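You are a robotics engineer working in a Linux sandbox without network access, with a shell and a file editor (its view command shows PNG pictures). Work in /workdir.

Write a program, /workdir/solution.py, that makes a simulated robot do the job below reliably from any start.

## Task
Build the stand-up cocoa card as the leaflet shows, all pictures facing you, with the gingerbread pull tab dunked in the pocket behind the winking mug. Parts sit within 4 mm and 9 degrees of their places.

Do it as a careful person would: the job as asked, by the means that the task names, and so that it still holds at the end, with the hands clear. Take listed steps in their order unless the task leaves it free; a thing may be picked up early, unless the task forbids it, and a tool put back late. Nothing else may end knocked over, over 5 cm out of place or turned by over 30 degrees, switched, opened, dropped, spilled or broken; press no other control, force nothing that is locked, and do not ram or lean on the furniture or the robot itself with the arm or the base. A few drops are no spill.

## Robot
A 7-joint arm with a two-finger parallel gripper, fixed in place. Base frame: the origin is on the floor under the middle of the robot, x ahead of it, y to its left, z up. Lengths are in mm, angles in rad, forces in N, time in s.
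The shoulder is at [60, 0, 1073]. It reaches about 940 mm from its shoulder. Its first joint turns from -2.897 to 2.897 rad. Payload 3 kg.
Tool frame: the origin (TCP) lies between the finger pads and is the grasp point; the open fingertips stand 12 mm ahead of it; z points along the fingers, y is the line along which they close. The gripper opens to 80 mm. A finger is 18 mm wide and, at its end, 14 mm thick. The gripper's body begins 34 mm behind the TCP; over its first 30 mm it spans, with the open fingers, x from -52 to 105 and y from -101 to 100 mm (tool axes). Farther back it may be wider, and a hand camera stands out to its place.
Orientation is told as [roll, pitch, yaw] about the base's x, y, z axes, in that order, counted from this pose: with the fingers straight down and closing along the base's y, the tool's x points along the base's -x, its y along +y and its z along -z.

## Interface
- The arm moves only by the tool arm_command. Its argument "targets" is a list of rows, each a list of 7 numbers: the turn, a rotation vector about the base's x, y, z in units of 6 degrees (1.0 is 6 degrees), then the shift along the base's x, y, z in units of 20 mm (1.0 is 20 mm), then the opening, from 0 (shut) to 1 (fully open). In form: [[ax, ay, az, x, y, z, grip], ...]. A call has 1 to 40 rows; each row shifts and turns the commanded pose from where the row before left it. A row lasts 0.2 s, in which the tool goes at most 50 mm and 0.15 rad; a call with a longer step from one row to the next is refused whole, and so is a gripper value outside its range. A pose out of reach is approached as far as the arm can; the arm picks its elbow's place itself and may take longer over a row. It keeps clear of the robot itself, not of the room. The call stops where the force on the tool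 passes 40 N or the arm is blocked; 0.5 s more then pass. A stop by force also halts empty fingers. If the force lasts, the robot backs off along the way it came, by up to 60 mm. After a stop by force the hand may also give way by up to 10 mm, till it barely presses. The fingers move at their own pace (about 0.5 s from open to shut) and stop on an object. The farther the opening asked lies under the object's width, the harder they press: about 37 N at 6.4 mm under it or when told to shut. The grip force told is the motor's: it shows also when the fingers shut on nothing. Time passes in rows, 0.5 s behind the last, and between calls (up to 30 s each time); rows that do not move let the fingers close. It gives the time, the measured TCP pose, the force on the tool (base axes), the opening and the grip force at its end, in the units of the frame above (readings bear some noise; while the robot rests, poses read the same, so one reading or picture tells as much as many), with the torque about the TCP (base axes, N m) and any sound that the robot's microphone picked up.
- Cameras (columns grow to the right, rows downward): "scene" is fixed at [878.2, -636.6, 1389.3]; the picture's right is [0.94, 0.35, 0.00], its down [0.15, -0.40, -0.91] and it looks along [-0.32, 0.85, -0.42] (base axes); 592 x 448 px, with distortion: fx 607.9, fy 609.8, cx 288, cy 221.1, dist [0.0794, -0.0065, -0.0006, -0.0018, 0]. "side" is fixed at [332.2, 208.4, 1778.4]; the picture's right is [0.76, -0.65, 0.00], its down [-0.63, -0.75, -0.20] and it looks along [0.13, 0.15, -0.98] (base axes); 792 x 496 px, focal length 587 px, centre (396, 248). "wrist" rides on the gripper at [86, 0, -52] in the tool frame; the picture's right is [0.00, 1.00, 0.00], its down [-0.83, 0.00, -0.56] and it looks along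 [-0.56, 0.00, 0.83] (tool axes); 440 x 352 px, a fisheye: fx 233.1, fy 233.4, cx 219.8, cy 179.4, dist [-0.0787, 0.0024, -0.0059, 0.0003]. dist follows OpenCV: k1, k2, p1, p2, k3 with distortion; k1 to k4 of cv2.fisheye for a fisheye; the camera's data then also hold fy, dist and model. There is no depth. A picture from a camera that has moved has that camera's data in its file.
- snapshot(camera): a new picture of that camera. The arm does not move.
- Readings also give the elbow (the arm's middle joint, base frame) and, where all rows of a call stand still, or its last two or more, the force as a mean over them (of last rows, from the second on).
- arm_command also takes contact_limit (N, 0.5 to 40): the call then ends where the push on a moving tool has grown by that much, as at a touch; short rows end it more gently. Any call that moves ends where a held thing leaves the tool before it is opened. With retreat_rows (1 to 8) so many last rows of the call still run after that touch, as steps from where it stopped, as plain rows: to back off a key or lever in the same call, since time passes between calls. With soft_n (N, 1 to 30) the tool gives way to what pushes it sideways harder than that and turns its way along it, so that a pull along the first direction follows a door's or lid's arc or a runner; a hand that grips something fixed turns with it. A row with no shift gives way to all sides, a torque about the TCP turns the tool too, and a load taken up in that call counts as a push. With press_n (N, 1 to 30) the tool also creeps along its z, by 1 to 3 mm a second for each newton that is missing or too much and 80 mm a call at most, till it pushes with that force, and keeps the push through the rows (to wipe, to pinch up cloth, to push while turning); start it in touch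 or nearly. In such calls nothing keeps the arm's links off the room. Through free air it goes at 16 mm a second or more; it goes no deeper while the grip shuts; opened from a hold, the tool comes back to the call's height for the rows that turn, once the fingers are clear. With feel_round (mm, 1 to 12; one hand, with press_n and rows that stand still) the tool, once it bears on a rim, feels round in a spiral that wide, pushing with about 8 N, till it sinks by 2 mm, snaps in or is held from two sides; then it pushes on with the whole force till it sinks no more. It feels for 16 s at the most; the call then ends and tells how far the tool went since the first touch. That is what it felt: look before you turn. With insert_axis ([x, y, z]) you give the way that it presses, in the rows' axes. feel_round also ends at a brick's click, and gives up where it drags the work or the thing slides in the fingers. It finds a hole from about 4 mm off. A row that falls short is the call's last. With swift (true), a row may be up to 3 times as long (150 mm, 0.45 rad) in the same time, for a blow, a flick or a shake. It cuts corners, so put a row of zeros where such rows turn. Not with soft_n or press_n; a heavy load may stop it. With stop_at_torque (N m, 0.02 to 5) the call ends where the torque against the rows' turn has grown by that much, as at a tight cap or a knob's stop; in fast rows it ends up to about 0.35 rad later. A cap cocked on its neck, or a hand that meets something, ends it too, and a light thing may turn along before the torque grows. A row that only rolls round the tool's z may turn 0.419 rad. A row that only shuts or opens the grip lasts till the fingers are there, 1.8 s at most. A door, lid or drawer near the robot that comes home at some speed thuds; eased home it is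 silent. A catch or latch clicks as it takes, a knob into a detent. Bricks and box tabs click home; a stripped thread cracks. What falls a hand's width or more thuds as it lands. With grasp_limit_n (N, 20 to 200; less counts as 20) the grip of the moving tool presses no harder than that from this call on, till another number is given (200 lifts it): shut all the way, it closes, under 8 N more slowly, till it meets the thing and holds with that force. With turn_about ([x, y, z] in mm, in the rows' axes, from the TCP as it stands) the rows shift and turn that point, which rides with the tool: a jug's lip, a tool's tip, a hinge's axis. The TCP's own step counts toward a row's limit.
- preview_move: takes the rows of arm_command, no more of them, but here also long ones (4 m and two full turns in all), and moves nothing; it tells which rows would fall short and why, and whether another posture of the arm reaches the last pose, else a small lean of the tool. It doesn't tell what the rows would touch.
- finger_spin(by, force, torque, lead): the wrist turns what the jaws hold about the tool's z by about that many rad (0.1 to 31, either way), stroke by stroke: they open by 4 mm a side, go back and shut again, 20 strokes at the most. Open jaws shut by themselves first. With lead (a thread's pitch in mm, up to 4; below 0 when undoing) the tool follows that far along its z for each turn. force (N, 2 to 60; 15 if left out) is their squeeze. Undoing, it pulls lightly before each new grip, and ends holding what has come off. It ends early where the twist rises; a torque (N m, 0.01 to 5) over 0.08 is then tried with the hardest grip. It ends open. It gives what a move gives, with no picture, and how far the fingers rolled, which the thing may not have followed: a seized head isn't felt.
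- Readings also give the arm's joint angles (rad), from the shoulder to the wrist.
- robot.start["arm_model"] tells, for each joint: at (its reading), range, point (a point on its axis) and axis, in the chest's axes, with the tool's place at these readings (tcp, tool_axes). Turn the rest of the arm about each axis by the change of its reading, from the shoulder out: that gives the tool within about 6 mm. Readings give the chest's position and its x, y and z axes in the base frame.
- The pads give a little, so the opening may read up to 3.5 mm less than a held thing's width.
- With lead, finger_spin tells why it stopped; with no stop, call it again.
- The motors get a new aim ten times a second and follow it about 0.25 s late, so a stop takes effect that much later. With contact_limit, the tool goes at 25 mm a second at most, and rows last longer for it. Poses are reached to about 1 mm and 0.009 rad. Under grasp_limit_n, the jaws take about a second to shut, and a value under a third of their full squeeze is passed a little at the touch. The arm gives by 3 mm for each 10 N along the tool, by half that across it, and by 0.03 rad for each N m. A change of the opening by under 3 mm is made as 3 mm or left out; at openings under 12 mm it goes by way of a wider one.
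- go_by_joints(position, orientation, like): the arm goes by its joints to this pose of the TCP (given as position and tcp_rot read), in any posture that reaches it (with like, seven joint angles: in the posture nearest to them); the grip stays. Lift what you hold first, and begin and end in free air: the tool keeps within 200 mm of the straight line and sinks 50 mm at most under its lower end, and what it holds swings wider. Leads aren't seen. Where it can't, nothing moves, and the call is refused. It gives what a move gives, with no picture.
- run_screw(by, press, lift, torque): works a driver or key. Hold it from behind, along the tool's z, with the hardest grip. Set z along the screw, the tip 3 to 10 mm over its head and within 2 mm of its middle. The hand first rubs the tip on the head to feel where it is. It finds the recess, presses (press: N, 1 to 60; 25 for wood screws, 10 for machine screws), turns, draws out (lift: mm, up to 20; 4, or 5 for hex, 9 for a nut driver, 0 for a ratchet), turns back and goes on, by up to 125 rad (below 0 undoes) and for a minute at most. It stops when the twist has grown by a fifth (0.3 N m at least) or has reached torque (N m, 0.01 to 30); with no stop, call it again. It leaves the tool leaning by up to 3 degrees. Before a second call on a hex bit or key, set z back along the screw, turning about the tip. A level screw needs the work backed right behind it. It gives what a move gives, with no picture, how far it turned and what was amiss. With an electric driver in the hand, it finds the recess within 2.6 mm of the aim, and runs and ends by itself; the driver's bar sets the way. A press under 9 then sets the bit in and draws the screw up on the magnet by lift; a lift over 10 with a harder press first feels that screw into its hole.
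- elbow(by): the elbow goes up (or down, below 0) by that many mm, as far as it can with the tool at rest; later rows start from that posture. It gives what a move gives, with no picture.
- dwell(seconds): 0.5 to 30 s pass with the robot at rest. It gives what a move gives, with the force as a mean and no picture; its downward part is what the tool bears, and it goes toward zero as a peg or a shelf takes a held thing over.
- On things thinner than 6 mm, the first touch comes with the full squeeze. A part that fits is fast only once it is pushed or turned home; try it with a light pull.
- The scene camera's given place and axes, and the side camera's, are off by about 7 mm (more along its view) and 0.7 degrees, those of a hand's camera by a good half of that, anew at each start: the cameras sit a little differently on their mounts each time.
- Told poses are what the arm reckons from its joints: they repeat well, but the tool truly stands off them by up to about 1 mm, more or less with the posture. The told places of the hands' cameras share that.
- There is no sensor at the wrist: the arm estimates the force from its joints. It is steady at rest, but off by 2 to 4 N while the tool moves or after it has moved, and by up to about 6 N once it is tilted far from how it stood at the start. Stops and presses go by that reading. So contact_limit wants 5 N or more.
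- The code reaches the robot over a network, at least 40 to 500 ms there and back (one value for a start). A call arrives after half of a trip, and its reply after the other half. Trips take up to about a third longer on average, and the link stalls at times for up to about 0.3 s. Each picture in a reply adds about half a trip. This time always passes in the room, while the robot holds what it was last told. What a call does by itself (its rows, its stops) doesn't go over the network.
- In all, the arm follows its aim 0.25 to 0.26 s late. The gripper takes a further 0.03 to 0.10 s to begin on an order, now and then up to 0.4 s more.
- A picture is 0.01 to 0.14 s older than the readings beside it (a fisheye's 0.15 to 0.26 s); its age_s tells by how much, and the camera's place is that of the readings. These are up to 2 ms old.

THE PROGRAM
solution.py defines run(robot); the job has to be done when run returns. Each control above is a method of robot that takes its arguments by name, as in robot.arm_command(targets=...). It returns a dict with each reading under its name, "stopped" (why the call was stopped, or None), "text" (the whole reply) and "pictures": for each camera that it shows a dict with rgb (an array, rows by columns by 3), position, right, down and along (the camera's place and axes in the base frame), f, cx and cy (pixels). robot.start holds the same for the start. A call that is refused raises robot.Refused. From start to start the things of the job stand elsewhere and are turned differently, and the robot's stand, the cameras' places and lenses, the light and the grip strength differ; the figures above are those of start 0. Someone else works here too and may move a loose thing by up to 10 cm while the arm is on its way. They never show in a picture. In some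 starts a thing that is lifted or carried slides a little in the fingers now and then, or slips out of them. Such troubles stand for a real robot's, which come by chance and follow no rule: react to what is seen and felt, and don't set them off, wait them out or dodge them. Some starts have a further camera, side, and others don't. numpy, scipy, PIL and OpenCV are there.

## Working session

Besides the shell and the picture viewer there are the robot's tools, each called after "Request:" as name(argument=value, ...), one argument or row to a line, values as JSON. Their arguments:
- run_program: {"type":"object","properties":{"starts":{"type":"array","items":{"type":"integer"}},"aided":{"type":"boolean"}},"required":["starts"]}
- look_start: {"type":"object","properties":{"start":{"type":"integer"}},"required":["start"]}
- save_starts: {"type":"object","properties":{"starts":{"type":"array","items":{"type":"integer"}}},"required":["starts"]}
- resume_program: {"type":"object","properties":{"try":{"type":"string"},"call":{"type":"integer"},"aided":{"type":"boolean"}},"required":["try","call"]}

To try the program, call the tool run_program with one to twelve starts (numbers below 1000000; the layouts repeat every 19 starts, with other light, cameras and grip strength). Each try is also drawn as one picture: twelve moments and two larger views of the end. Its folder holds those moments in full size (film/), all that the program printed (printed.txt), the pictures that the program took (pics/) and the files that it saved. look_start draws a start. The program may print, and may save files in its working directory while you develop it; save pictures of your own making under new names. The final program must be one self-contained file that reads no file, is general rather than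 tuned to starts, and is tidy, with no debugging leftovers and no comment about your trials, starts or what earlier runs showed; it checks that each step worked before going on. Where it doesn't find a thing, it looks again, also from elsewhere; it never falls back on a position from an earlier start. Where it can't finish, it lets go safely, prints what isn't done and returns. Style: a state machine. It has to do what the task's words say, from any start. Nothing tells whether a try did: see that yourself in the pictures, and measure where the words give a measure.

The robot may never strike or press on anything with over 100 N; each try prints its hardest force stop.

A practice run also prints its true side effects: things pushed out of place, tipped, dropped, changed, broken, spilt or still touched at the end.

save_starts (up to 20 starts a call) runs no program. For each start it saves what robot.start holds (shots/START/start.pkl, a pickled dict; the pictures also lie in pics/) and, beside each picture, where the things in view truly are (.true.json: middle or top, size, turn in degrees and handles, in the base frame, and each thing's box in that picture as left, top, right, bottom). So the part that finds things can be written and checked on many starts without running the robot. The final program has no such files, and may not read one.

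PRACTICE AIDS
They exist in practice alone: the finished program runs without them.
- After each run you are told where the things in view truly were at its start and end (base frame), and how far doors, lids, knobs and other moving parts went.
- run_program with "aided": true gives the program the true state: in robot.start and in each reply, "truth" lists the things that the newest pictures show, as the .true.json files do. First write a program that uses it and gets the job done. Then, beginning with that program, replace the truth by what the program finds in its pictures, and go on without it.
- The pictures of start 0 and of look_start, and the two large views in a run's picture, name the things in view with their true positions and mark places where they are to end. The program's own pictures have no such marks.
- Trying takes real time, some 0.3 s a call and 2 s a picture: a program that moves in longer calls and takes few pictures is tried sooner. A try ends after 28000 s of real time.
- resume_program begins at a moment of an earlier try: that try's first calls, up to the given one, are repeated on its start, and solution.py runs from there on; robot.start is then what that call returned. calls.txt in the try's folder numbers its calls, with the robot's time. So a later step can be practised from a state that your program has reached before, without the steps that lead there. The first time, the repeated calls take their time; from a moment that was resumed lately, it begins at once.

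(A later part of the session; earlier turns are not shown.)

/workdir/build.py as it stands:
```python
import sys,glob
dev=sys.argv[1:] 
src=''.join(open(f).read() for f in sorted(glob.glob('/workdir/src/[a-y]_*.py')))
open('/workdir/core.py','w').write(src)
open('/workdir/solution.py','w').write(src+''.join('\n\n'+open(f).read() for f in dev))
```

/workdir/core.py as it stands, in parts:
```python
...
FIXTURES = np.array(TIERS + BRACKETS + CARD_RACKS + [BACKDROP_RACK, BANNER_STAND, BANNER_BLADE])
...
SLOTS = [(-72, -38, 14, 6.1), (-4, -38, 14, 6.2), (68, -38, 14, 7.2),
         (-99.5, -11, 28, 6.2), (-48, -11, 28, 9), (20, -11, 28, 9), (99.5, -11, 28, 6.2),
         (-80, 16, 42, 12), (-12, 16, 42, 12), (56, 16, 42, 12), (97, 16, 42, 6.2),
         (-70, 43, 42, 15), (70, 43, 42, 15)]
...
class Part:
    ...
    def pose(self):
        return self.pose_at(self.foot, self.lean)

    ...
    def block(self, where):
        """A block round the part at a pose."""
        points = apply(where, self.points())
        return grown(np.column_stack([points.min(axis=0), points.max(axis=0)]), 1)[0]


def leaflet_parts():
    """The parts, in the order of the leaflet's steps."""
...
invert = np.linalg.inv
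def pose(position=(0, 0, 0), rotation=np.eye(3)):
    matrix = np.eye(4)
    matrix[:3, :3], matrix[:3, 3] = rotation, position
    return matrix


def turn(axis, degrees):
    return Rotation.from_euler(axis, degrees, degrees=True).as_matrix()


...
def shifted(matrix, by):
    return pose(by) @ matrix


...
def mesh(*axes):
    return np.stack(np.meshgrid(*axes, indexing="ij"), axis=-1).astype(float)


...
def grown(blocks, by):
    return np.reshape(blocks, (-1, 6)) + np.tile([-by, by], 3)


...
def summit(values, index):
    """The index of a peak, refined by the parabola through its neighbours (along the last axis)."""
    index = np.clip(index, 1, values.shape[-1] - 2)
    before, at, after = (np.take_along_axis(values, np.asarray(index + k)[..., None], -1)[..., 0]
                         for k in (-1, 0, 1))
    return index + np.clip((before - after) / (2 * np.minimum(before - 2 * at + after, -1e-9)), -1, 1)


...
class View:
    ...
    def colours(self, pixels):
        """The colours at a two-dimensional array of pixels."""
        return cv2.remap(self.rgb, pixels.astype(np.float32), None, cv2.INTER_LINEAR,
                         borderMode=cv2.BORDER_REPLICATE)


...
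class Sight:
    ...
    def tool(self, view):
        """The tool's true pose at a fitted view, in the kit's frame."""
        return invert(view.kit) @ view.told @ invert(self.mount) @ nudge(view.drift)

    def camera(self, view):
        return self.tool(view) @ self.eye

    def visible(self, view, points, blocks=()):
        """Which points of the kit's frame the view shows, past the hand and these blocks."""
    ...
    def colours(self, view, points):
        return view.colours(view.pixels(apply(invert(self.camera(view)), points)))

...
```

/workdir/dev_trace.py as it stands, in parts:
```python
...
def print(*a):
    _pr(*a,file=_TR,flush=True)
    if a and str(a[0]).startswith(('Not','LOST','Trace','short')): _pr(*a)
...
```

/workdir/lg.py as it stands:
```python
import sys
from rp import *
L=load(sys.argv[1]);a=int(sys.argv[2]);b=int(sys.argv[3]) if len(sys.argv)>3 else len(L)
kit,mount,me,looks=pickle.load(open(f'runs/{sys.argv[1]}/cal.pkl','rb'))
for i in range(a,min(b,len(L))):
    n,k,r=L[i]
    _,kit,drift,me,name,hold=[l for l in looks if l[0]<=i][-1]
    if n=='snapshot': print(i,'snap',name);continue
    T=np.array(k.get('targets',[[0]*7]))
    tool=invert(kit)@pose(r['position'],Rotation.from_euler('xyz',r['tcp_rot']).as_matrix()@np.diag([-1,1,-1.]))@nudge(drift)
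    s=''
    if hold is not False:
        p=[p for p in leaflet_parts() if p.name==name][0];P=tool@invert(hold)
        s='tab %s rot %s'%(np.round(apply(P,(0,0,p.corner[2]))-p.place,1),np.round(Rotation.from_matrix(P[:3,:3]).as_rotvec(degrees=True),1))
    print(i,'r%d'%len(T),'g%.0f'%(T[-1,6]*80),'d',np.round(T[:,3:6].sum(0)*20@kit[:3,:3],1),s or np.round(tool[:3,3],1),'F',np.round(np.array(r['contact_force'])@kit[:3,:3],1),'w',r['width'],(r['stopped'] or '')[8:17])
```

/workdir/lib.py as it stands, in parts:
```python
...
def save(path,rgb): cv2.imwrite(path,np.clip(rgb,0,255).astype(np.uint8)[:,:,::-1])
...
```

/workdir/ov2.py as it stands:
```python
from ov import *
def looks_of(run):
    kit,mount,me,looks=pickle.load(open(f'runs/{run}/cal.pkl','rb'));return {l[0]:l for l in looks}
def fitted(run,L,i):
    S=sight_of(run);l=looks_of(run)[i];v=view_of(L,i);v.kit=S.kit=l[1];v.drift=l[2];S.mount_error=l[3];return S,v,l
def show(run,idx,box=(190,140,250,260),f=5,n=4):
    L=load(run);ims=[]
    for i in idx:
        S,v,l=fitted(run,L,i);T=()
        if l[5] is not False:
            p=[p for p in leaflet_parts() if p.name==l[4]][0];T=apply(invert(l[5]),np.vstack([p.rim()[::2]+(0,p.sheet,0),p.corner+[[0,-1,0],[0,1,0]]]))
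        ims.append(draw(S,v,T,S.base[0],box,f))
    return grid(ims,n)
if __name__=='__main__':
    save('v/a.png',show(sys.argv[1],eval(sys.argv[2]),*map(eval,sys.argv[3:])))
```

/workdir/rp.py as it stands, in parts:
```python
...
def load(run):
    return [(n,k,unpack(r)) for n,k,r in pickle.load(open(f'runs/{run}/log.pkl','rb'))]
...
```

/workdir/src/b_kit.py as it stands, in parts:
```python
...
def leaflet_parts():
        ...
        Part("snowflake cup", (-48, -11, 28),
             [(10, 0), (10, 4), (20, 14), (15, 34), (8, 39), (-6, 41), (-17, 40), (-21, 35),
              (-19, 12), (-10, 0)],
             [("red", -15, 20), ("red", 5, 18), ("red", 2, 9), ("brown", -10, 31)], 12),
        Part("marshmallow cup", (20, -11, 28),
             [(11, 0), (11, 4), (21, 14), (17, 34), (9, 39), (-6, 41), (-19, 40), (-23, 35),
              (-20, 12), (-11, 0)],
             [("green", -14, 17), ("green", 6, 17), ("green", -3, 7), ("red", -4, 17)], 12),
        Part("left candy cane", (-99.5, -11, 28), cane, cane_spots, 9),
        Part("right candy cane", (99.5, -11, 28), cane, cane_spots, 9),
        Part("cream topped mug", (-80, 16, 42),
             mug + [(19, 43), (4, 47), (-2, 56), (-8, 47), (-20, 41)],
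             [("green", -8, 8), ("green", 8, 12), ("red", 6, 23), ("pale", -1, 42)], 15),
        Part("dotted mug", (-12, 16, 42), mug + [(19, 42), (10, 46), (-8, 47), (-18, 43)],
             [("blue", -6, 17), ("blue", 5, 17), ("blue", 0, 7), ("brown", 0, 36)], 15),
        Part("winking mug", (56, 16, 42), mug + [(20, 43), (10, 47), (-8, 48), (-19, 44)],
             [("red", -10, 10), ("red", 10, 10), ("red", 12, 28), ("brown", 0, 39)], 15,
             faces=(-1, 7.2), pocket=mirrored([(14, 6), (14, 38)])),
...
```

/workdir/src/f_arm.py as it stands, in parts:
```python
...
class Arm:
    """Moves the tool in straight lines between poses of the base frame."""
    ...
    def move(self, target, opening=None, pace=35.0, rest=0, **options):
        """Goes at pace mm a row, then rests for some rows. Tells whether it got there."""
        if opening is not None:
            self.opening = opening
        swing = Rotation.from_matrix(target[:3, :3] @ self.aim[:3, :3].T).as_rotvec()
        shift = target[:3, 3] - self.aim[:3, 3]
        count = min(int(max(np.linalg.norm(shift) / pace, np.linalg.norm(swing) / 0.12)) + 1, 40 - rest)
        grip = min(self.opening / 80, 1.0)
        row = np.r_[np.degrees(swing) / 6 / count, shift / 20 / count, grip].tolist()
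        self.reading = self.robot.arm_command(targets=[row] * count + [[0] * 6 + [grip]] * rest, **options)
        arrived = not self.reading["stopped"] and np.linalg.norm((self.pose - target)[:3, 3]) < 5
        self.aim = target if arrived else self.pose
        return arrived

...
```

View /workdir/v/a.png

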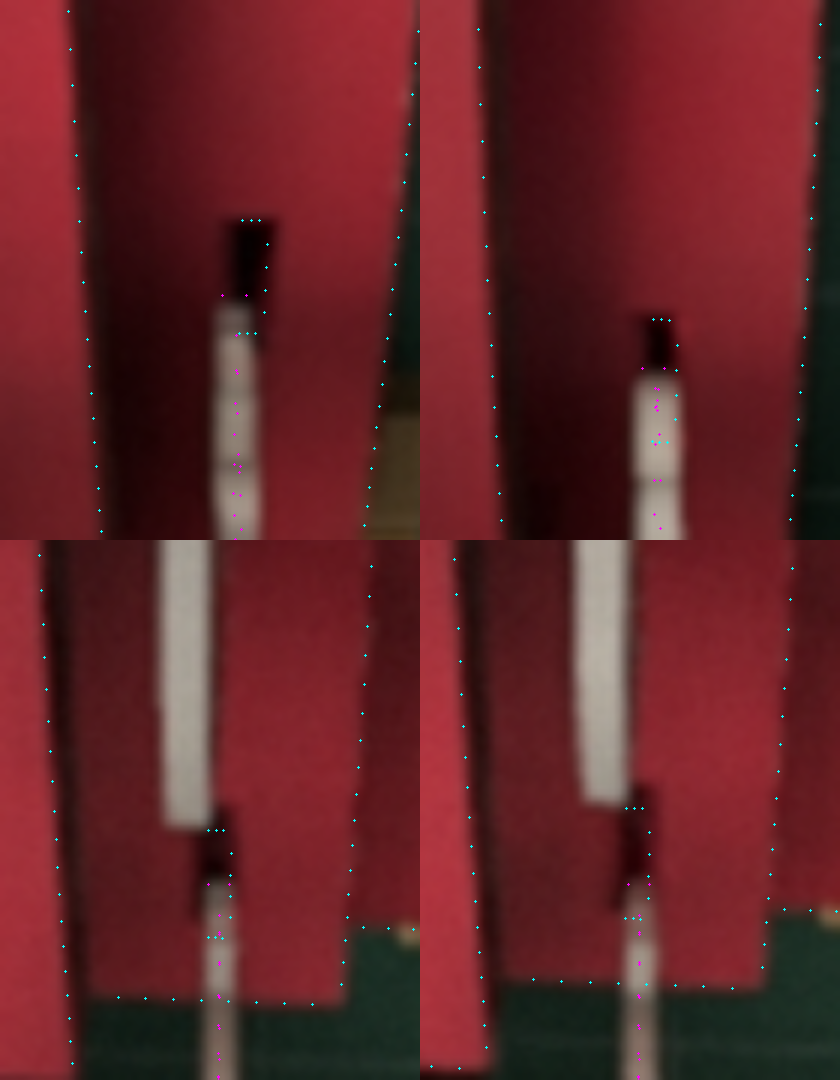

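```bash
cd /workdir && cat > ends.py <<'E'
import sys,re,glob,numpy as np
np.set_printoptions(precision=1,suppress=True,linewidth=200)
D={}
for f in sys.argv[1:]:
    for l in open(f+'/trace.txt'):
        m=re.match(r'END (.{16}) \[(.*?)\] (\S+) (\S+)',l)
        if m:
            p=np.array(m[2].split(),float);n=m[1]
            if abs(p[0])<110 and abs(p[1])<60 and int(m[4])<10:
                if 'cane' in n: n+='L' if p[0]<0 else 'R'
                D.setdefault(n,[]).append([*p,int(m[4])])
for n,v in D.items():
    v=np.array(v);print('%-18s'%n,len(v),'u %.1f'%v[:,0].mean(),v[:,0],'v',v[:,1],'tilt',v[:,3].astype(int))
E
python3 ends.py runs/015_start{2,5,6,8,0,4} runs/011_start13 runs/010_start{11,13,16,9}
cat > ortho.py <<'E'
from ov2 import *
# orthophoto of each slot from looks in which it is empty and near
import glob
acc={}
for run in ['015_start0','015_start2','015_start5','015_start6','015_start8','015_start4']:
    L=load(run);lk=looks_of(run);names=[p.name for p in leaflet_parts()]
    for i,l in lk.items():
        if l[4] is None: continue
        S,v,l=fitted(run,L,i);c=S.camera(v)[:3,3]
        if abs(c[0])>220 or c[1]<-140: continue
        k=names.index(l[4]);P=leaflet_parts()
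        blocks=[p.block(pose(p.place)) for p in P[:k+1]]
        if l[5] is not False: blocks[-1]=P[k].block(S.tool(v)@invert(l[5]))
        for j,(u,vv,z,h) in enumerate(SLOTS):
            pts=mesh(np.arange(-20,20.01,.25)+u,np.arange(-5,5.01,.25)+vv,[z])[:,:,0]
            if np.linalg.norm(pts[80,20]-c)>150: continue
            seen=S.visible(v,pts[::4,::4].reshape(-1,3),np.vstack([grown(blocks,3),grown(FIXTURES,-1)]))
            if seen.mean()<.97: continue
            front=abs(S.tool(v)[1,0])>.5
            g=S.colours(v,pts)[...,0];acc.setdefault((j,front),[]).append(g/np.percentile(g,80))
rows=[]
for j,(u,vv,z,h) in enumerate(SLOTS):
    r=[]
    for front in (False,True):
        A=acc.get((j,front),[])
        g=np.median(A,axis=0) if A else np.zeros((161,41))
        if A:
            pu=g[:,17:24].mean(1);pv=g[80-12:80+12].mean(0);du=gaussian_filter1d(pu,1.5,order=1);dv=gaussian_filter1d(pv,1.5,order=1)
            a,b=-20+.25*summit(-du,du[:80].argmin()),-20+.25*summit(du,80+du[80:].argmax());c,d=-5+.25*summit(-dv,dv.argmin()),-5+.25*summit(dv,dv.argmax())
            print(j,SLOTS[j],'front' if front else 'hover',len(A),'u mid %.1f half %.1f   v mid %.1f half %.1f'%(u+(a+b)/2,(b-a)/2,vv+(c+d)/2,(d-c)/2))
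        r.append(cv2.resize(np.clip(g.T[::-1]*200,0,255).astype(np.uint8),None,fx=2,fy=2))
    rows.append(np.hstack(r))
save('v/a.png',np.dstack([np.vstack(rows)]*3))
E
python3 ortho.py
```

```text
gingerbread man    11 u -71.9 [-71.4 -71.4 -70.7 -71.4 -71.4 -72.1 -72.1 -72.2 -72.6 -72.3 -72.9] v [-37.5 -37.5 -38.2 -38.9 -37.5 -38.2 -38.2 -39.6 -40.7 -42.5 -40.3] tilt [0 0 0 0 0 0 0 0 0 0 0]
tree biscuit cut   11 u -2.8 [-2.8 -2.1 -2.1 -1.4 -3.5 -2.8 -2.1 -3.6 -3.3 -3.  -3.6] v [-38.2 -37.5 -37.5 -38.2 -37.5 -38.2 -38.9 -38.9 -40.7 -42.5 -40.3] tilt [0 0 0 0 0 0 0 0 0 0 0]
gingerbread girl   11 u 67.7 [67.9 67.9 68.6 68.6 67.2 67.9 67.9 67.1 66.7 68.5 66.4] v [-38.2 -38.2 -37.5 -37.5 -37.5 -38.2 -38.2 -38.9 -40.  -41.8 -41. ] tilt [0 0 0 0 0 0 0 0 0 0 0]
candy cane cutouL  9 u -100.2 [-100.4  -99.7  -99.7  -99.7  -99.7 -100.5 -100.9  -99.8 -101.2] v [-11.3 -10.6 -10.6 -12.  -10.6 -12.7 -13.8 -16.3 -13.4] tilt [0 0 0 0 0 0 1 3 0]
snowflake cup cu   11 u -48.6 [-48.1 -48.1 -47.4 -48.1 -48.1 -48.1 -48.8 -50.3 -48.6 -48.9 -50.3] v [-11.3 -11.3 -10.6 -11.3  -9.9 -11.3 -13.4 -12.  -13.8 -14.9 -13.4] tilt [0 0 0 0 0 0 6 0 0 0 0]
marshmallow cup    11 u 19.1 [19.8 19.1 19.1 20.5 19.8 19.8 19.1 17.6 17.9 18.9 18.3] v [-11.3 -10.6 -10.6 -10.6  -9.9 -11.3 -13.4 -12.  -13.8 -14.9 -14.1] tilt [0 0 0 0 0 0 5 0 1 0 0]
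candy cane cutouR  9 u 96.6 [96.2 96.9 96.9 97.6 96.2 96.8 96.4 96.7 96.1] v [-11.3 -10.6 -10.6  -9.9 -11.3 -12.  -13.1 -14.9 -14.1] tilt [0 0 0 0 0 0 0 0 0]
cream topped mug   8 u -83.7 [-82.7 -82.7 -83.4 -83.4 -84.1 -84.2 -84.6 -84.3] v [16.3 16.3 15.6 12.7 17.7 16.3 13.7 10.6] tilt [0 0 0 6 6 4 0 3]
dotted mug cutou   7 u -15.7 [-15.6 -15.6 -14.1 -15.6 -16.3 -16.8 -15.7] v [15.6 15.6 15.6 15.6 14.9 13.7 12.7] tilt [0 0 0 0 0 0 0]
winking mug cuto   5 u 52.6 [52.3 53.  53.  52.3 52.3] v [19.8 20.5 20.5 21.2 19.8] tilt [3 3 3 3 3]
speech bubble cu   5 u 97.6 [97.6 98.3 97.6 96.9 97.6] v [12.7 16.3 17.  16.3 15.6] tilt [6 0 0 0 0]
gingerbread pull   5 u 56.0 [56.6 55.9 55.9 55.2 56.6] v [24.  23.3 23.3 24.  22.6] tilt [7 4 3 7 4]
green project bo   11 u 0.3 [ 0.   0.7  0.   2.1  0.7  1.4  0.  -0.8 -0.5  0.6 -0.8] v [-39.6 -38.9 -41.  -38.9 -40.3 -41.  -39.6 -41.7 -42.1 -43.2 -41.7] tilt [0 0 0 0 0 0 0 0 0 0 0]
stepped card bas   11 u -0.3 [ 0.   0.   0.   0.   0.   0.   0.  -0.8 -0.5 -0.1 -1.5] v [ 0.   0.   0.   0.   0.   0.   0.  -0.7 -2.5 -4.3 -2.8] tilt [0 0 0 0 0 0 0 0 0 0 0]
snowflake backdr   4 u 0.2 [-0.  -0.   0.7 -0. ] v [42.4 42.4 43.1 46.7] tilt [0 0 0 6]
folded greeting    3 u -51.4 [-51.6 -53.  -49.5] v [43.1 43.1 42.4] tilt [0 0 0]
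1 (-4, -38, 14, 6.2) hover 14 u mid -4.0 half 6.5   v mid -37.9 half 1.4
2 (68, -38, 14, 7.2) hover 13 u mid 68.1 half 7.5   v mid -38.3 half 1.8
4 (-48, -11, 28, 9) hover 14 u mid -47.4 half 9.5   v mid -11.3 half 1.4
5 (20, -11, 28, 9) hover 29 u mid 20.2 half 9.8   v mid -11.2 half 1.5
6 (99.5, -11, 28, 6.2) hover 32 u mid 100.4 half 7.0   v mid -11.2 half 1.4
7 (-80, 16, 42, 12) hover 43 u mid -79.2 half 12.4   v mid 16.5 half 2.2
8 (-12, 16, 42, 12) hover 59 u mid -11.8 half 12.4   v mid 15.7 half 1.3
9 (56, 16, 42, 12) hover 44 u mid 56.6 half 12.5   v mid 16.3 half 2.2
10 (97, 16, 42, 6.2) hover 45 u mid 97.7 half 6.6   v mid 15.6 half 1.4
11 (-70, 43, 42, 15) hover 49 u mid -69.3 half 15.4   v mid 42.3 half 1.4
12 (70, 43, 42, 15) hover 53 u mid 70.5 half 15.6   v mid 43.2 half 2.4
```

```bash
cd /workdir && sed -i 's/>150: continue/>200: continue/; s/if l\[4\] is None: continue/if l[4] is None: continue/; s/grown(blocks,3)/grown(blocks,1)/; s/seen.mean()<.97/seen.mean()<.9/' ortho.py && python3 ortho.py
```

```text
1 (-4, -38, 14, 6.2) hover 14 u mid -4.0 half 6.5   v mid -37.9 half 1.4
2 (68, -38, 14, 7.2) hover 13 u mid 68.1 half 7.5   v mid -38.3 half 1.8
3 (-99.5, -11, 28, 6.2) front 10 u mid -97.4 half 7.3   v mid -11.7 half 1.5
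4 (-48, -11, 28, 9) hover 14 u mid -47.4 half 9.5   v mid -11.3 half 1.4
5 (20, -11, 28, 9) hover 31 u mid 20.2 half 9.8   v mid -11.2 half 1.4
6 (99.5, -11, 28, 6.2) hover 34 u mid 100.4 half 7.1   v mid -11.2 half 1.4
6 (99.5, -11, 28, 6.2) front 6 u mid 99.2 half 6.4   v mid -11.9 half 1.5
7 (-80, 16, 42, 12) hover 43 u mid -79.2 half 12.4   v mid 16.5 half 2.2
8 (-12, 16, 42, 12) hover 67 u mid -11.9 half 12.4   v mid 15.7 half 1.3
9 (56, 16, 42, 12) hover 44 u mid 56.6 half 12.5   v mid 16.3 half 2.2
9 (56, 16, 42, 12) front 6 u mid 55.9 half 13.0   v mid 15.7 half 2.4
10 (97, 16, 42, 6.2) hover 62 u mid 97.5 half 6.7   v mid 16.4 half 2.1
10 (97, 16, 42, 6.2) front 6 u mid 96.4 half 6.6   v mid 15.4 half 2.0
11 (-70, 43, 42, 15) hover 65 u mid -69.3 half 15.4   v mid 43.3 half 2.3
11 (-70, 43, 42, 15) front 5 u mid -69.7 half 16.0   v mid 43.4 half 1.8
12 (70, 43, 42, 15) hover 80 u mid 70.6 half 15.6   v mid 43.2 half 2.3
12 (70, 43, 42, 15) front 2 u mid 69.4 half 16.0   v mid 42.7 half 3.0
```

View /workdir/v/a.png

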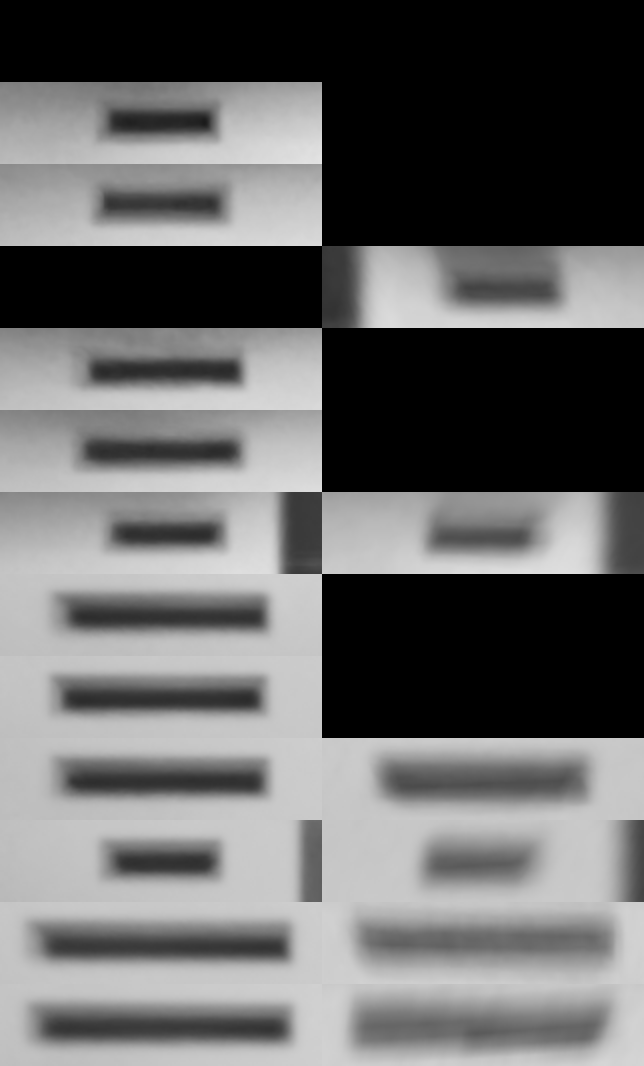

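```bash
cd /workdir && sed -i 's/(-99.5, -11, 28, 6.2)/(-97, -11, 28, 6.3)/; s/(99.5, -11, 28, 6.2)/(100, -11, 28, 6.3)/; s/(-99.5, -11, 28)/(-97, -11, 28)/; s/(99.5, -11, 28)/(100, -11, 28)/' src/b_kit.py && grep -n "97,\|100," src/b_kit.py
python3 - <<'E'
p='/workdir/src/f_arm.py';s=open(p).read()
s=s.replace('''        arrived = not self.reading["stopped"] and np.linalg.norm((self.pose - target)[:3, 3]) < 5
        self.aim = target if arrived else self.pose
        return arrived''','''        self.aim = self.pose if self.reading["stopped"] else target
        return not self.reading["stopped"]''')
open(p,'w').write(s)
E
sed -n 72,80p runs/015_start1/calls.txt | cut -c1-150
cat > dev_wig.py <<'E'
np.set_printoptions(precision=1,suppress=True,linewidth=200)
def run(robot):
    K=turn('z',-45)
    arm=Arm.__new__(Arm);arm.robot=robot;arm.reading=robot.start;arm.aim=arm.pose;arm.opening=0
    P0=arm.pose
    def at(u,v,z): return shifted(P0,K@np.array([u,v-0.05*z,z-4.2]))
    def rel(): return (arm.pose-P0)[:3,3]@K+(0,0,4.2)
    def truth():
        T=robot.snapshot(camera='wrist')['truth'];o=''
        for t in T:
            if 'tree' in t['name']: o+=' card-tcp %s tilt %s'%((np.array(t['centre'])-arm.pose[:3,3])@K,t['tilt'])
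            if 'stepped' in t['name']: o+=' base %s'%t['centre'][:2]
        return o
    def F(): return np.array(arm.reading['contact_force'])@K
    print(truth())
    for mode in ('feel','own'):
      for u,v in ((0,0),(0,1.5),(0,-1.5),(1.5,0),(-1.5,0),(1.5,1.5),(-1.5,-1.5),(0,2.5)):
        arm.move(at(u,v,4),pace=4,rest=1);t0=arm.reading['t']
        ok=arm.move(at(u,v,-4),pace=1.5,contact_limit=5);a=rel();s=''
        if not ok:
            if mode=='feel':
                arm.move(arm.aim,rest=2,press_n=4,feel_round=2.5);arm.aim=arm.pose
                s=(arm.reading['stopped'] or '')[:60]
            else:
                z=a[2];c=a.copy()
                for k in range(16):
                    r=min(0.7+0.15*k,2.5);ang=-np.pi/2+k*np.pi/3
                    arm.move(shifted(P0,K@np.array([c[0]+0.8*r*np.cos(ang),c[1]+r*np.sin(ang),z-4.2-2.0])),pace=5)
                    s+=' %.1f'%(rel()[2]-z)
                    if rel()[2]-z<-1.4 and F()[2]<2.5: break
        b=rel();f=F()
        arm.move(shifted(arm.pose,(0,0,-3)),pace=2,contact_limit=6);c=rel()
        arm.move(shifted(arm.pose,(0,0,14)),pace=5)
        print(mode,(u,v),'touch',a,'after',b,f,'then',c,'dt %.0f'%(arm.reading['t']-t0),s,truth())
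E
python3 build.py dev_wig.py
```

```text
18:         (-97, -11, 28, 6.3), (-48, -11, 28, 9), (20, -11, 28, 9), (100, -11, 28, 6.3),
19:         (-80, 16, 42, 12), (-12, 16, 42, 12), (56, 16, 42, 12), (97, 16, 42, 6.2),
145:        Part("left candy cane", (-97, -11, 28), cane, cane_spots, 9),
146:        Part("right candy cane", (100, -11, 28), cane, cane_spots, 9),
157:        Part("speech bubble", (97, 16, 42),
161:             [("red", u, 12) for u in (-100, -50, 0, 50, 100)], 114.3),
72 140.4 s arm_command
73 141.8 s arm_command
74 142.2 s snapshot
75 143.8 s arm_command
76 145.9 s arm_command
77 147.5 s arm_command
78 147.9 s snapshot
79 149.5 s arm_command
80 151.7 s arm_command
```

Request:
resume_program(
  try="015_start1",
  call=75,
  aided=true,
)

```text
start 1: the program ran to its end; ended at 329 s after 123 calls; force stops 0; side effects: sc tree is still touched; picture: runs/016_start1/film.png
truly, at the start (base frame, mm): gingerbread man cutout middle [764.0, 99.0, 764.0], turned -45.0 degrees; tree biscuit cutout middle [736.0, 218.0, 767.0], turned -45.0 degrees; gingerbread girl cutout middle [689.0, 173.0, 766.0], turned -45.0 degrees; candy cane cutout middle [843.0, 111.0, 773.0], turned -45.0 degrees; snowflake cup cutout middle [417.0, 446.0, 770.0], turned -45.0 degrees; marshmallow cup cutout middle [325.0, 538.0, 770.0], turned -45.0 degrees; candy cane cutout middle [724.0, 138.0, 773.0], turned -45.0 degrees; cream topped mug cutout middle [482.0, 494.0, 777.0], turned -45.0 degrees; dotted mug cutout middle [376.0, 600.0, 773.0], turned -45.0 degrees; winking mug cutout middle [433.0, 549.0, 773.0], turned -45.0 degrees; speech bubble cutout middle [810.0, 145.0, 784.0], turned -45.0 degrees; gingerbread pull tab middle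 [771.0, 181.0, 784.0], turned -45.0 degrees; snowflake backdrop middle [503.0, 617.0, 795.0], turned -45.0 degrees; folded greeting banner middle [845.0, 237.0, 773.0], turned -45.0 degrees; green project board middle [636.0, 382.0, 755.0], turned -45.0 degrees
truly, at the end (base frame, mm): gingerbread man cutout middle [588.0, 434.0, 765.0], turned -44.0 degrees; tree biscuit cutout middle [637.0, 383.0, 785.0], turned -45.0 degrees; gingerbread girl cutout middle [690.0, 173.0, 766.0], turned -45.0 degrees; candy cane cutout middle [843.0, 111.0, 773.0], turned -45.0 degrees; snowflake cup cutout middle [417.0, 446.0, 770.0], turned -45.0 degrees; marshmallow cup cutout middle [325.0, 538.0, 770.0], turned -45.0 degrees; candy cane cutout middle [724.0, 138.0, 773.0], turned -45.0 degrees; cream topped mug cutout middle [482.0, 494.0, 777.0], turned -45.0 degrees; dotted mug cutout middle [376.0, 600.0, 773.0], turned -45.0 degrees; winking mug cutout middle [433.0, 549.0, 773.0], turned -45.0 degrees; speech bubble cutout middle [810.0, 145.0, 784.0], turned -45.0 degrees; gingerbread pull tab middle [770.0, 180.0, 784.0], turned -45.0 degrees; snowflake backdrop middle [502.0, 616.0, 795.0], turned -45.0 degrees; folded greeting banner middle [845.0, 237.0, 773.0], turned -45.0 degrees; green project board middle [636.0, 382.0, 755.0], turned -45.0 degrees; stepped card base middle [666.0, 410.0, 762.0], turned -45.0 degrees
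sank and bears again, or is held from t  card-tcp [  2.2   1.6 -16.6] tilt 3 base [665.0, 409.0]
feel (1.5, 0) touch [ 1.3  0.1 -0.2] after [ 0.8 -0.5 -9.6] [-0.4 -1.8  0.4] then [ 0.7 -0.6 -9.6] dt 10 stopped in row 3: it sank and bears again, or is held from t  card-tcp [  2.    1.6 -16.8] tilt 2 base [666.0, 410.0]
feel (-1.5, 0) touch [-1.1 -0.4 -3. ] after [-1.1 -0.4 -3. ] [1.2 0.5 1.4] then [-1.6 -0.7 -5.8] dt 5   card-tcp [  2.1   1.4 -16.9] tilt 3 base [665.0, 410.0]
feel (1.5, 1.5) touch [ 1.6  1.3 -0.8] after [ 1.6  1.3 -0.8] [-0.5 -1.9  4.9] then [ 1.6  1.2 -0.9] dt 5   card-tcp [  2.9   1.5 -17.6] tilt 3 base [666.0, 411.0]
feel (-1.5, -1.5) touch [-1.6 -1.6 -1.3] after [-1.6 -1.6 -1.3] [-1.1  2.3  1.9] then [-1.7 -1.7 -1.4] dt 5   card-tcp [  2.7   2.5 -17.1] tilt 4 base [665.0, 410.0]
feel (0, 2.5) touch [-0.   1.6 -0.3] after [ 0.5  0.4 -9.7] [-2.4  0.3  1.2] then [ 0.4  0.3 -9.7] dt 12 stopped in row 3: it sank and bears again, or is held from t  card-tcp [  2.6   1.2 -16.8] tilt 3 base [666.0, 410.0]
own (0, 0) touch [-0.1 -0.6 -3.9] after [-0.1 -0.6 -3.9] [-0.1 -0.1  2.1] then [ 0.3 -0.7 -6.5] dt 5   card-tcp [  2.8   2.1 -15.8] tilt 3 base [666.0, 410.0]
own (0, 1.5) touch [-0.2  1.2 -0.5] after [ 0.1 -0.1 -2.2] [-1.6 -1.   2.1] then [-0.   0.1 -5.1] dt 13  -2.4 -2.0 -2.0 -2.0 -2.1 -1.9 -1.7  card-tcp [  2.6   1.8 -17.2] tilt 3 base [666.0, 410.0]
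own (0, -1.5) touch [-0.2 -1.5 -1.5] after [ 0.5 -1.5 -3.2] [-1.1  0.3  0.8] then [ 0.4 -1.8 -7. ] dt 9  0.0 0.0 -1.7  card-tcp [  2.8   1.5 -17.1] tilt 3 base [665.0, 409.0]
own (1.5, 0) touch [ 1.5 -0.6 -1.3] after [ 0.9 -1.6 -3.3] [-0.8 -0.6  2.3] then [ 0.6 -1.7 -5.8] dt 12  -1.1 -1.1 -1.2 -1.2 -1.3 -2.0  card-tcp [  2.5   1.1 -17.2] tilt 3 base [665.0, 409.0]
own (-1.5, 0) touch [-1.5  0.2 -0.2] after [-0.9 -1.1 -2.6] [-0.4  0.4  0.4] then [-0.9 -1.1 -5.7] dt 6  -2.4  card-tcp [  3.    1.4 -17.4] tilt 3 base [665.0, 410.0]
own (1.5, 1.5) touch [ 1.3  0.7 -0.3] after [ 1.  -0.7 -3.1] [-0.7  0.4  0.2] then [ 0.7 -0.8 -3.6] dt 14  0.0 0.0 -0.1 -0.1 -0.1 -1.1 -2.8  card-tcp [  2.3   1.9 -16.7] tilt 3 base [666.0, 410.0]
own (-1.5, -1.5) touch [-1.1 -1.2 -2.7] after [-1.1 -1.2 -2.7] [0.1 1.5 1.8] then [-0.1 -1.8 -4.9] dt 5   card-tcp [  3.1   1.7 -17.4] tilt 3 base [665.0, 410.0]
own (0, 2.5) touch [ 0.6  2.1 -0.4] after [ 0.9 -0.6 -2.9] [-0.9 -0.8 -0.1] then [ 0.7 -0.7 -6.3] dt 20  0.1 0.1 -0.1 -0.1 -0.1 0.0 0.0 0.0 0.0 0.1 0.0 0.1 -2.5  card-tcp [  2.5   1.1 -16.5] tilt 2 base [666.0, 410.0]
```

```bash
cd /workdir && head -5 runs/016_start1/printed.txt; grep -n "sank" -m3 -A0 runs/016_start1/calls.txt | head -3; echo == 2; grep -v '^END' runs/015_start2/trace.txt | grep -n -A60 "TOOK speech" | cut -c1-150 | head -50; grep -E "^END (snowflake b|speech)" runs/015_start2/trace.txt
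```

```text
 card-tcp [  2.8   1.1 -16.7] tilt 3 base [665.0, 410.0]
feel (0, 0) touch [ 0.2  0.1 -1. ] after [ 0.8  0.  -9.3] [-3.  -1.   1.2] then [ 0.8  0.1 -9.3] dt 9 stopped in row 3: it sank and bears again, or is held from t  card-tcp [  2.9   1.5 -17.2] tilt 3 base [666.0, 410.0]
feel (0, 1.5) touch [ 0.2  1.8 -0.4] after [ 0.7  0.3 -9.5] [-1.2  0.2  3.1] then [ 0.7  0.4 -9.5] dt 10 stopped in row 3: it sank and bears again, or is held from t  card-tcp [  3.    1.  -17.2] tilt 2 base [666.0, 410.0]
feel (0, -1.5) touch [-0.1 -1.1 -1.3] after [ 0.1 -2.2 -9.8] [-0.9 -2.2  1.4] then [ 0.1 -2.1 -9.8] dt 10 stopped in row 3: it sank and bears again, or is held from t  card-tcp [  2.2   1.6 -16.6] tilt 3 base [665.0, 409.0]
feel (1.5, 0) touch [ 1.3  0.1 -0.2] after [ 0.8 -0.5 -9.6] [-0.4 -1.8  0.4] then [ 0.7 -0.6 -9.6] dt 10 stopped in row 3: it sank and bears again, or is held from t  card-tcp [  2.    1.6 -16.8] tilt 2 base [666.0, 410.0]
== 2
117:TOOK speech bubble [ 0.1  0.  67.3] tilt 0 0.0 0.0 lean -0.2 w 1.9 24.7
118-  #358 t530 [0.81 0.93] [ 97.1  15.4 127.6] HELD true-est [ 1.5 -1.  -0.8] yaw 0 tilt 0
119-   sag 0.38039855659008026
120-   put speech bubble [0. 0. 0.] left -0.1 
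121-  #367 t542 [0.8  0.86] [ 97.7  16.1 138. ] stand true-est [ 1.8 -3.1 -0.5] yaw 0 tilt 6
122-  #370 t547 [0.8  0.93] [ 97.   -5.7 147.5] stand true-est [ 1.5 -5.4 -0.5] yaw 0 tilt 6
123-   check speech bubble True lean -1.2 du 0.6 dz -5.0 score 0.86
124-  #374 t554 0.7294332723948812 [-259.8   33.5  126.6] stand true-est [ 2.5 -4.4 -0.2] yaw 0 tilt 6
125-Not seen: backdrop
126-Not held: backdrop 0.0
127-TOOK backdrop [-0.   0.  88.5] tilt 0 0.0 0.0 lean 0.0 w 11.9 0.1
128-  #387 t570 0.7306273062730627 [-260.5   35.1  125.8] stand true-est [ 2.6 -4.3 -0.2] yaw 0 tilt 6
129-Not seen: backdrop
130-Not held: backdrop 0.0
131-TOOK backdrop [-0.   0.  88.5] tilt 0 0.0 0.0 lean 0.0 w 11.9 0.1
132-  #399 t585 0.7299813780260708 [-260.3   34.2  125.1] stand true-est [ 0.9 -4.3 -0.2] yaw 0 tilt 6
133-Not seen: backdrop
134-Not held: backdrop 0.0
135-TOOK backdrop [-0.   0.  88.5] tilt 0 0.0 0.0 lean 0.0 w 11.6 0.0
136-short [-261.05   36.35  136.5 ] [-259.35   32.96  118.49] None
137-  #412 t602 0.6415441176470589 [-260.6   34.8  126.1] stand true-est [  1.1 -11.3  20.8] yaw 0 tilt 0
138-Not seen: backdrop
139-Not held: backdrop 0.0
140-TOOK backdrop [-0.   0.  88.5] tilt 0 0.0 0.0 lean 0.0 w 12.2 0.4
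141-Not done: taking the backdrop didn't work in 4 tries
END speech bubble cu [97.6 12.7 72. ] 0.0 6 [ 33. 112.]
END snowflake backdr [  -0.7 -194.5  179. ] 0.0 0 [128. 230.]
```

```bash
cd /workdir && grep -v '^END' runs/015_start7/trace.txt | grep -E "TOOK|put|check|sag|short|Not" | cut -c1-130
```

```text
TOOK gingerbread man [ 0.4  0.  33. ] tilt 0 6.0 0.0 lean -0.3 w 1.2 44.1
   sag 0.1831831857562065
   put gingerbread man [0. 0. 0.] left 9.1 
   sag -0.23969130963087082
   put gingerbread man [ 0.  -0.8  0. ] left 0.0 
   check gingerbread man True lean -1.2 du 0.4 dz 0.1 score 0.85
TOOK tree biscuit [-0.4  0.  30.4] tilt 12 0.0 3.0 lean -1.3 w 1.6 44.0
   sag -2.9100596234202385
   put tree biscuit [0.   0.25 0.  ] left 3.3 stopped in row 2:
   check tree biscuit True lean -0.5 du -0.2 dz 0.3 score 0.96
TOOK gingerbread girl [ 0.2  0.  31.1] tilt 0 0.0 0.0 lean -2.2 w 1.6 43.7
   sag -0.0911538302898407
   put gingerbread girl [0. 0. 0.] left 0.1 
   check gingerbread girl True lean -1.3 du 0.6 dz 0.7 score 0.88
TOOK snowflake cup [ 0.8  0.  37.9] tilt 0 0.0 0.0 lean -1.1 w 1.6 43.6
   sag 0.06742148101329803
   put snowflake cup [0. 0. 0.] left 0.5 
   check snowflake cup True lean -1.1 du -0.3 dz 0.6 score 0.96
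TOOK marshmallow cup [-0.8  0.  37.6] tilt 0 0.0 0.0 lean -0.7 w 1.6 44.2
   sag 0.17993468046188354
   put marshmallow cup [0. 0. 0.] left 8.9 
   sag -0.12412452697753906
   put marshmallow cup [ 0.  -0.8  0. ] left 0.1 stopped in row 2:
   check marshmallow cup True lean -1.2 du 0.1 dz 0.4 score 0.97
TOOK left candy cane [-0.6  0.  42.9] tilt 0 0.0 3.0 lean -1.2 w 2.4 43.8
   sag -1.7082425579428673
   put left candy cane [0.   0.25 0.  ] left 11.4 stopped in row 6:
   sag None
   put left candy cane [ 0.   -0.55  0.  ] left 10.9 stopped in row 6:
   sag -4.31253769993782
   put left candy cane [0.   1.05 0.  ] left 15.0 stopped in row 6:
   sag None
   put left candy cane [1.3  0.25 0.  ] left 14.8 stopped in row 6:
   sag 8.64081770926714
   put left candy cane [-1.3   0.25  0.  ] left 5.9 stopped in row 3:
   check left candy cane True lean -2.2 du -3.0 dz 10.5 score 0.81
TOOK right candy cane [ 0.1  0.  43.2] tilt 0 0.0 0.0 lean -0.4 w 2.4 43.9
   sag None
   put right candy cane [0. 0. 0.] left -0.5 
   check right candy cane True lean -0.8 du 0.1 dz 0.3 score 0.88
TOOK cream topped mug [ 1.8  0.  48.2] tilt 0 4.0 0.0 lean -0.3 w 2.4 43.8
   sag -5.369639448821545
   put cream topped mug [0. 0. 0.] left 5.3 stopped in row 2:
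   check cream topped mug True lean -0.8 du -0.1 dz 0.1 score 0.96
TOOK dotted mug [ 1.3  0.  44.2] tilt 0 4.0 0.0 lean 0.1 w 1.6 43.4
   sag -0.36771608144044876
   put dotted mug [0. 0. 0.] left -0.0 
   check dotted mug True lean -0.4 du 0.2 dz 0.4 score 0.96
TOOK winking mug [-1.1  3.1 35.4] tilt 0 6.0 0.0 lean -3.1 w 8.0 29.9
Not done: the kit has moved
```

```bash
cd /workdir && grep -n "TOOK winking" -B2 -A2 runs/015_start7/trace.txt | cut -c1-130; python3 lg.py 015_start7 310 330; python3 - <<'E'
from rp import *
L=load('015_start7')
for i in range(310,len(L)):
    r=L[i][2]
    if r.get('stopped') or 'sound' in r.get('text',''): print(i,r.get('stopped'),[l for l in r['text'].split('\n') if 'sound' in l])
E
grep -h "^\[" runs/015_start*/trace.txt | cut -c95-200
```

```text
102-   check dotted mug True lean -0.4 du 0.2 dz 0.4 score 0.96
103-  #318 t528 0.8331360946745562 [-261.   -73.1   82.8] stand true-est [ 1.3  3.2 -0.3] yaw 0 tilt 3
104:TOOK winking mug [-1.1  3.1 35.4] tilt 0 6.0 0.0 lean -3.1 w 8.0 29.9
105-Not done: the kit has moved
106-END gingerbread man  [-72.8 -37.5  24. ] -1.0 0 [ 5. 44.]
310 r4 g10 d [ 0.   0.  28.8] tab [ 0.1 -0.  18.9] rot [ 0.1 -0.1 -0.3] F [-2.   3.3 -2.6] w 10.0 
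311 r4 g24 d [0. 0. 0.] tab [ 0.3  0.1 18.9] rot [ 0.2 -0.1 -0.3] F [-2.1  3.3 -2.4] w 24.0 
312 snap dotted mug
313 r2 g24 d [ 0.   0.  15.6] [-10.7  15.9 130.4] F [-1.3  2.4 -0.9] w 24.0 
314 r15 g80 d [ -2.3 -15.    0. ] [-13.8   1.  130.7] F [-1.6  2.  -1.7] w 80.0 
315 snap dotted mug
316 r15 g29 d [-246.4  -75.3    0. ] [-261.9  -75.3  130.2] F [-2.9  1.3 -1.3] w 29.6 
317 r3 g29 d [  0.    0.  -47.6] [-261.9  -74.9   82.5] F [-3.1  1.8 -0.5] w 29.6 
318 snap winking mug
319 r4 g35 d [0. 0. 0.] [-260.8  -73.1   83. ] F [-3.1  2.  -0.4] w 34.4 
320 r2 g35 d [ 1.  -1.6 -0.1] [-260.2  -74.9   83. ] F [-3.3  2.1 -1.8] w 34.4 
321 r6 g35 d [ -0.    3.7 -34.8] [-259.4  -71.4   48.4] F [-1.7  0.8  0. ] w 34.4 
322 r4 g0 d [0. 0. 0.] [-259.6  -70.7   48.6] F [-2.4  3.7  0.2] w 8.0 
323 r3 g0 d [ 0.  -1.8 17.4] [-258.5  -73.6   64.1] F [ -0.1   0.9 -13.4] w 8.0 
324 r4 g0 d [ 0.   0.  89.5] [-258.7  -74.   152.7] F [  0.8   2.7 -13.3] w 8.0 
325 r11 g0 d [313.  92.   0.] [ 52.7  18.2 154.7] F [-1.7  0.6 -1.2] w 8.0 
326 r3 g0 d [  0.   0. -60.] [52.9 18.3 95.2] F [-1.3  2.3  0. ] w 8.0 
327 snap winking mug
328 r5 g0 d [ -0.    0.  135.1] [ 52.4  18.4 230.4] F [-3.7  1.7 -1.3] w 8.0 
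329 r7 g40 d [ -54.9 -189.1    0. ] [  -2.6 -171.5  230.1] F [-0.6  2.9 -0.5] w 40.0 
.3, 249.9] [-0.92  0.1   0.67  2.72 -1.53 -3.85] 3.817531606108659
.0, 249.8] [-2.72  3.71  6.41 -3.97  2.83 -2.92] 2.306006682717454
.6, 249.9] [-3.22 -3.66 -3.77 -4.08 -0.36 -8.34] 0.0
.4, 249.9] [-0.17 -0.47  3.8   7.79  9.12 -2.67] 2.5236767076986624
.6, 249.8] [-0.24  3.37  4.79 -4.59  5.43 -2.33] 3.648032143228212
.3, 249.9] [-0.23 -1.04 -2.8  -0.11  4.08 -1.96] 3.7338771471748196
.3, 249.8] [-3.27 -2.16 -3.05  1.02  4.07 -0.01] 2.560610980593019
.3, 249.9] [ 3.    0.38  1.94 -2.83  3.93 -2.52] 3.8801125176451343
```

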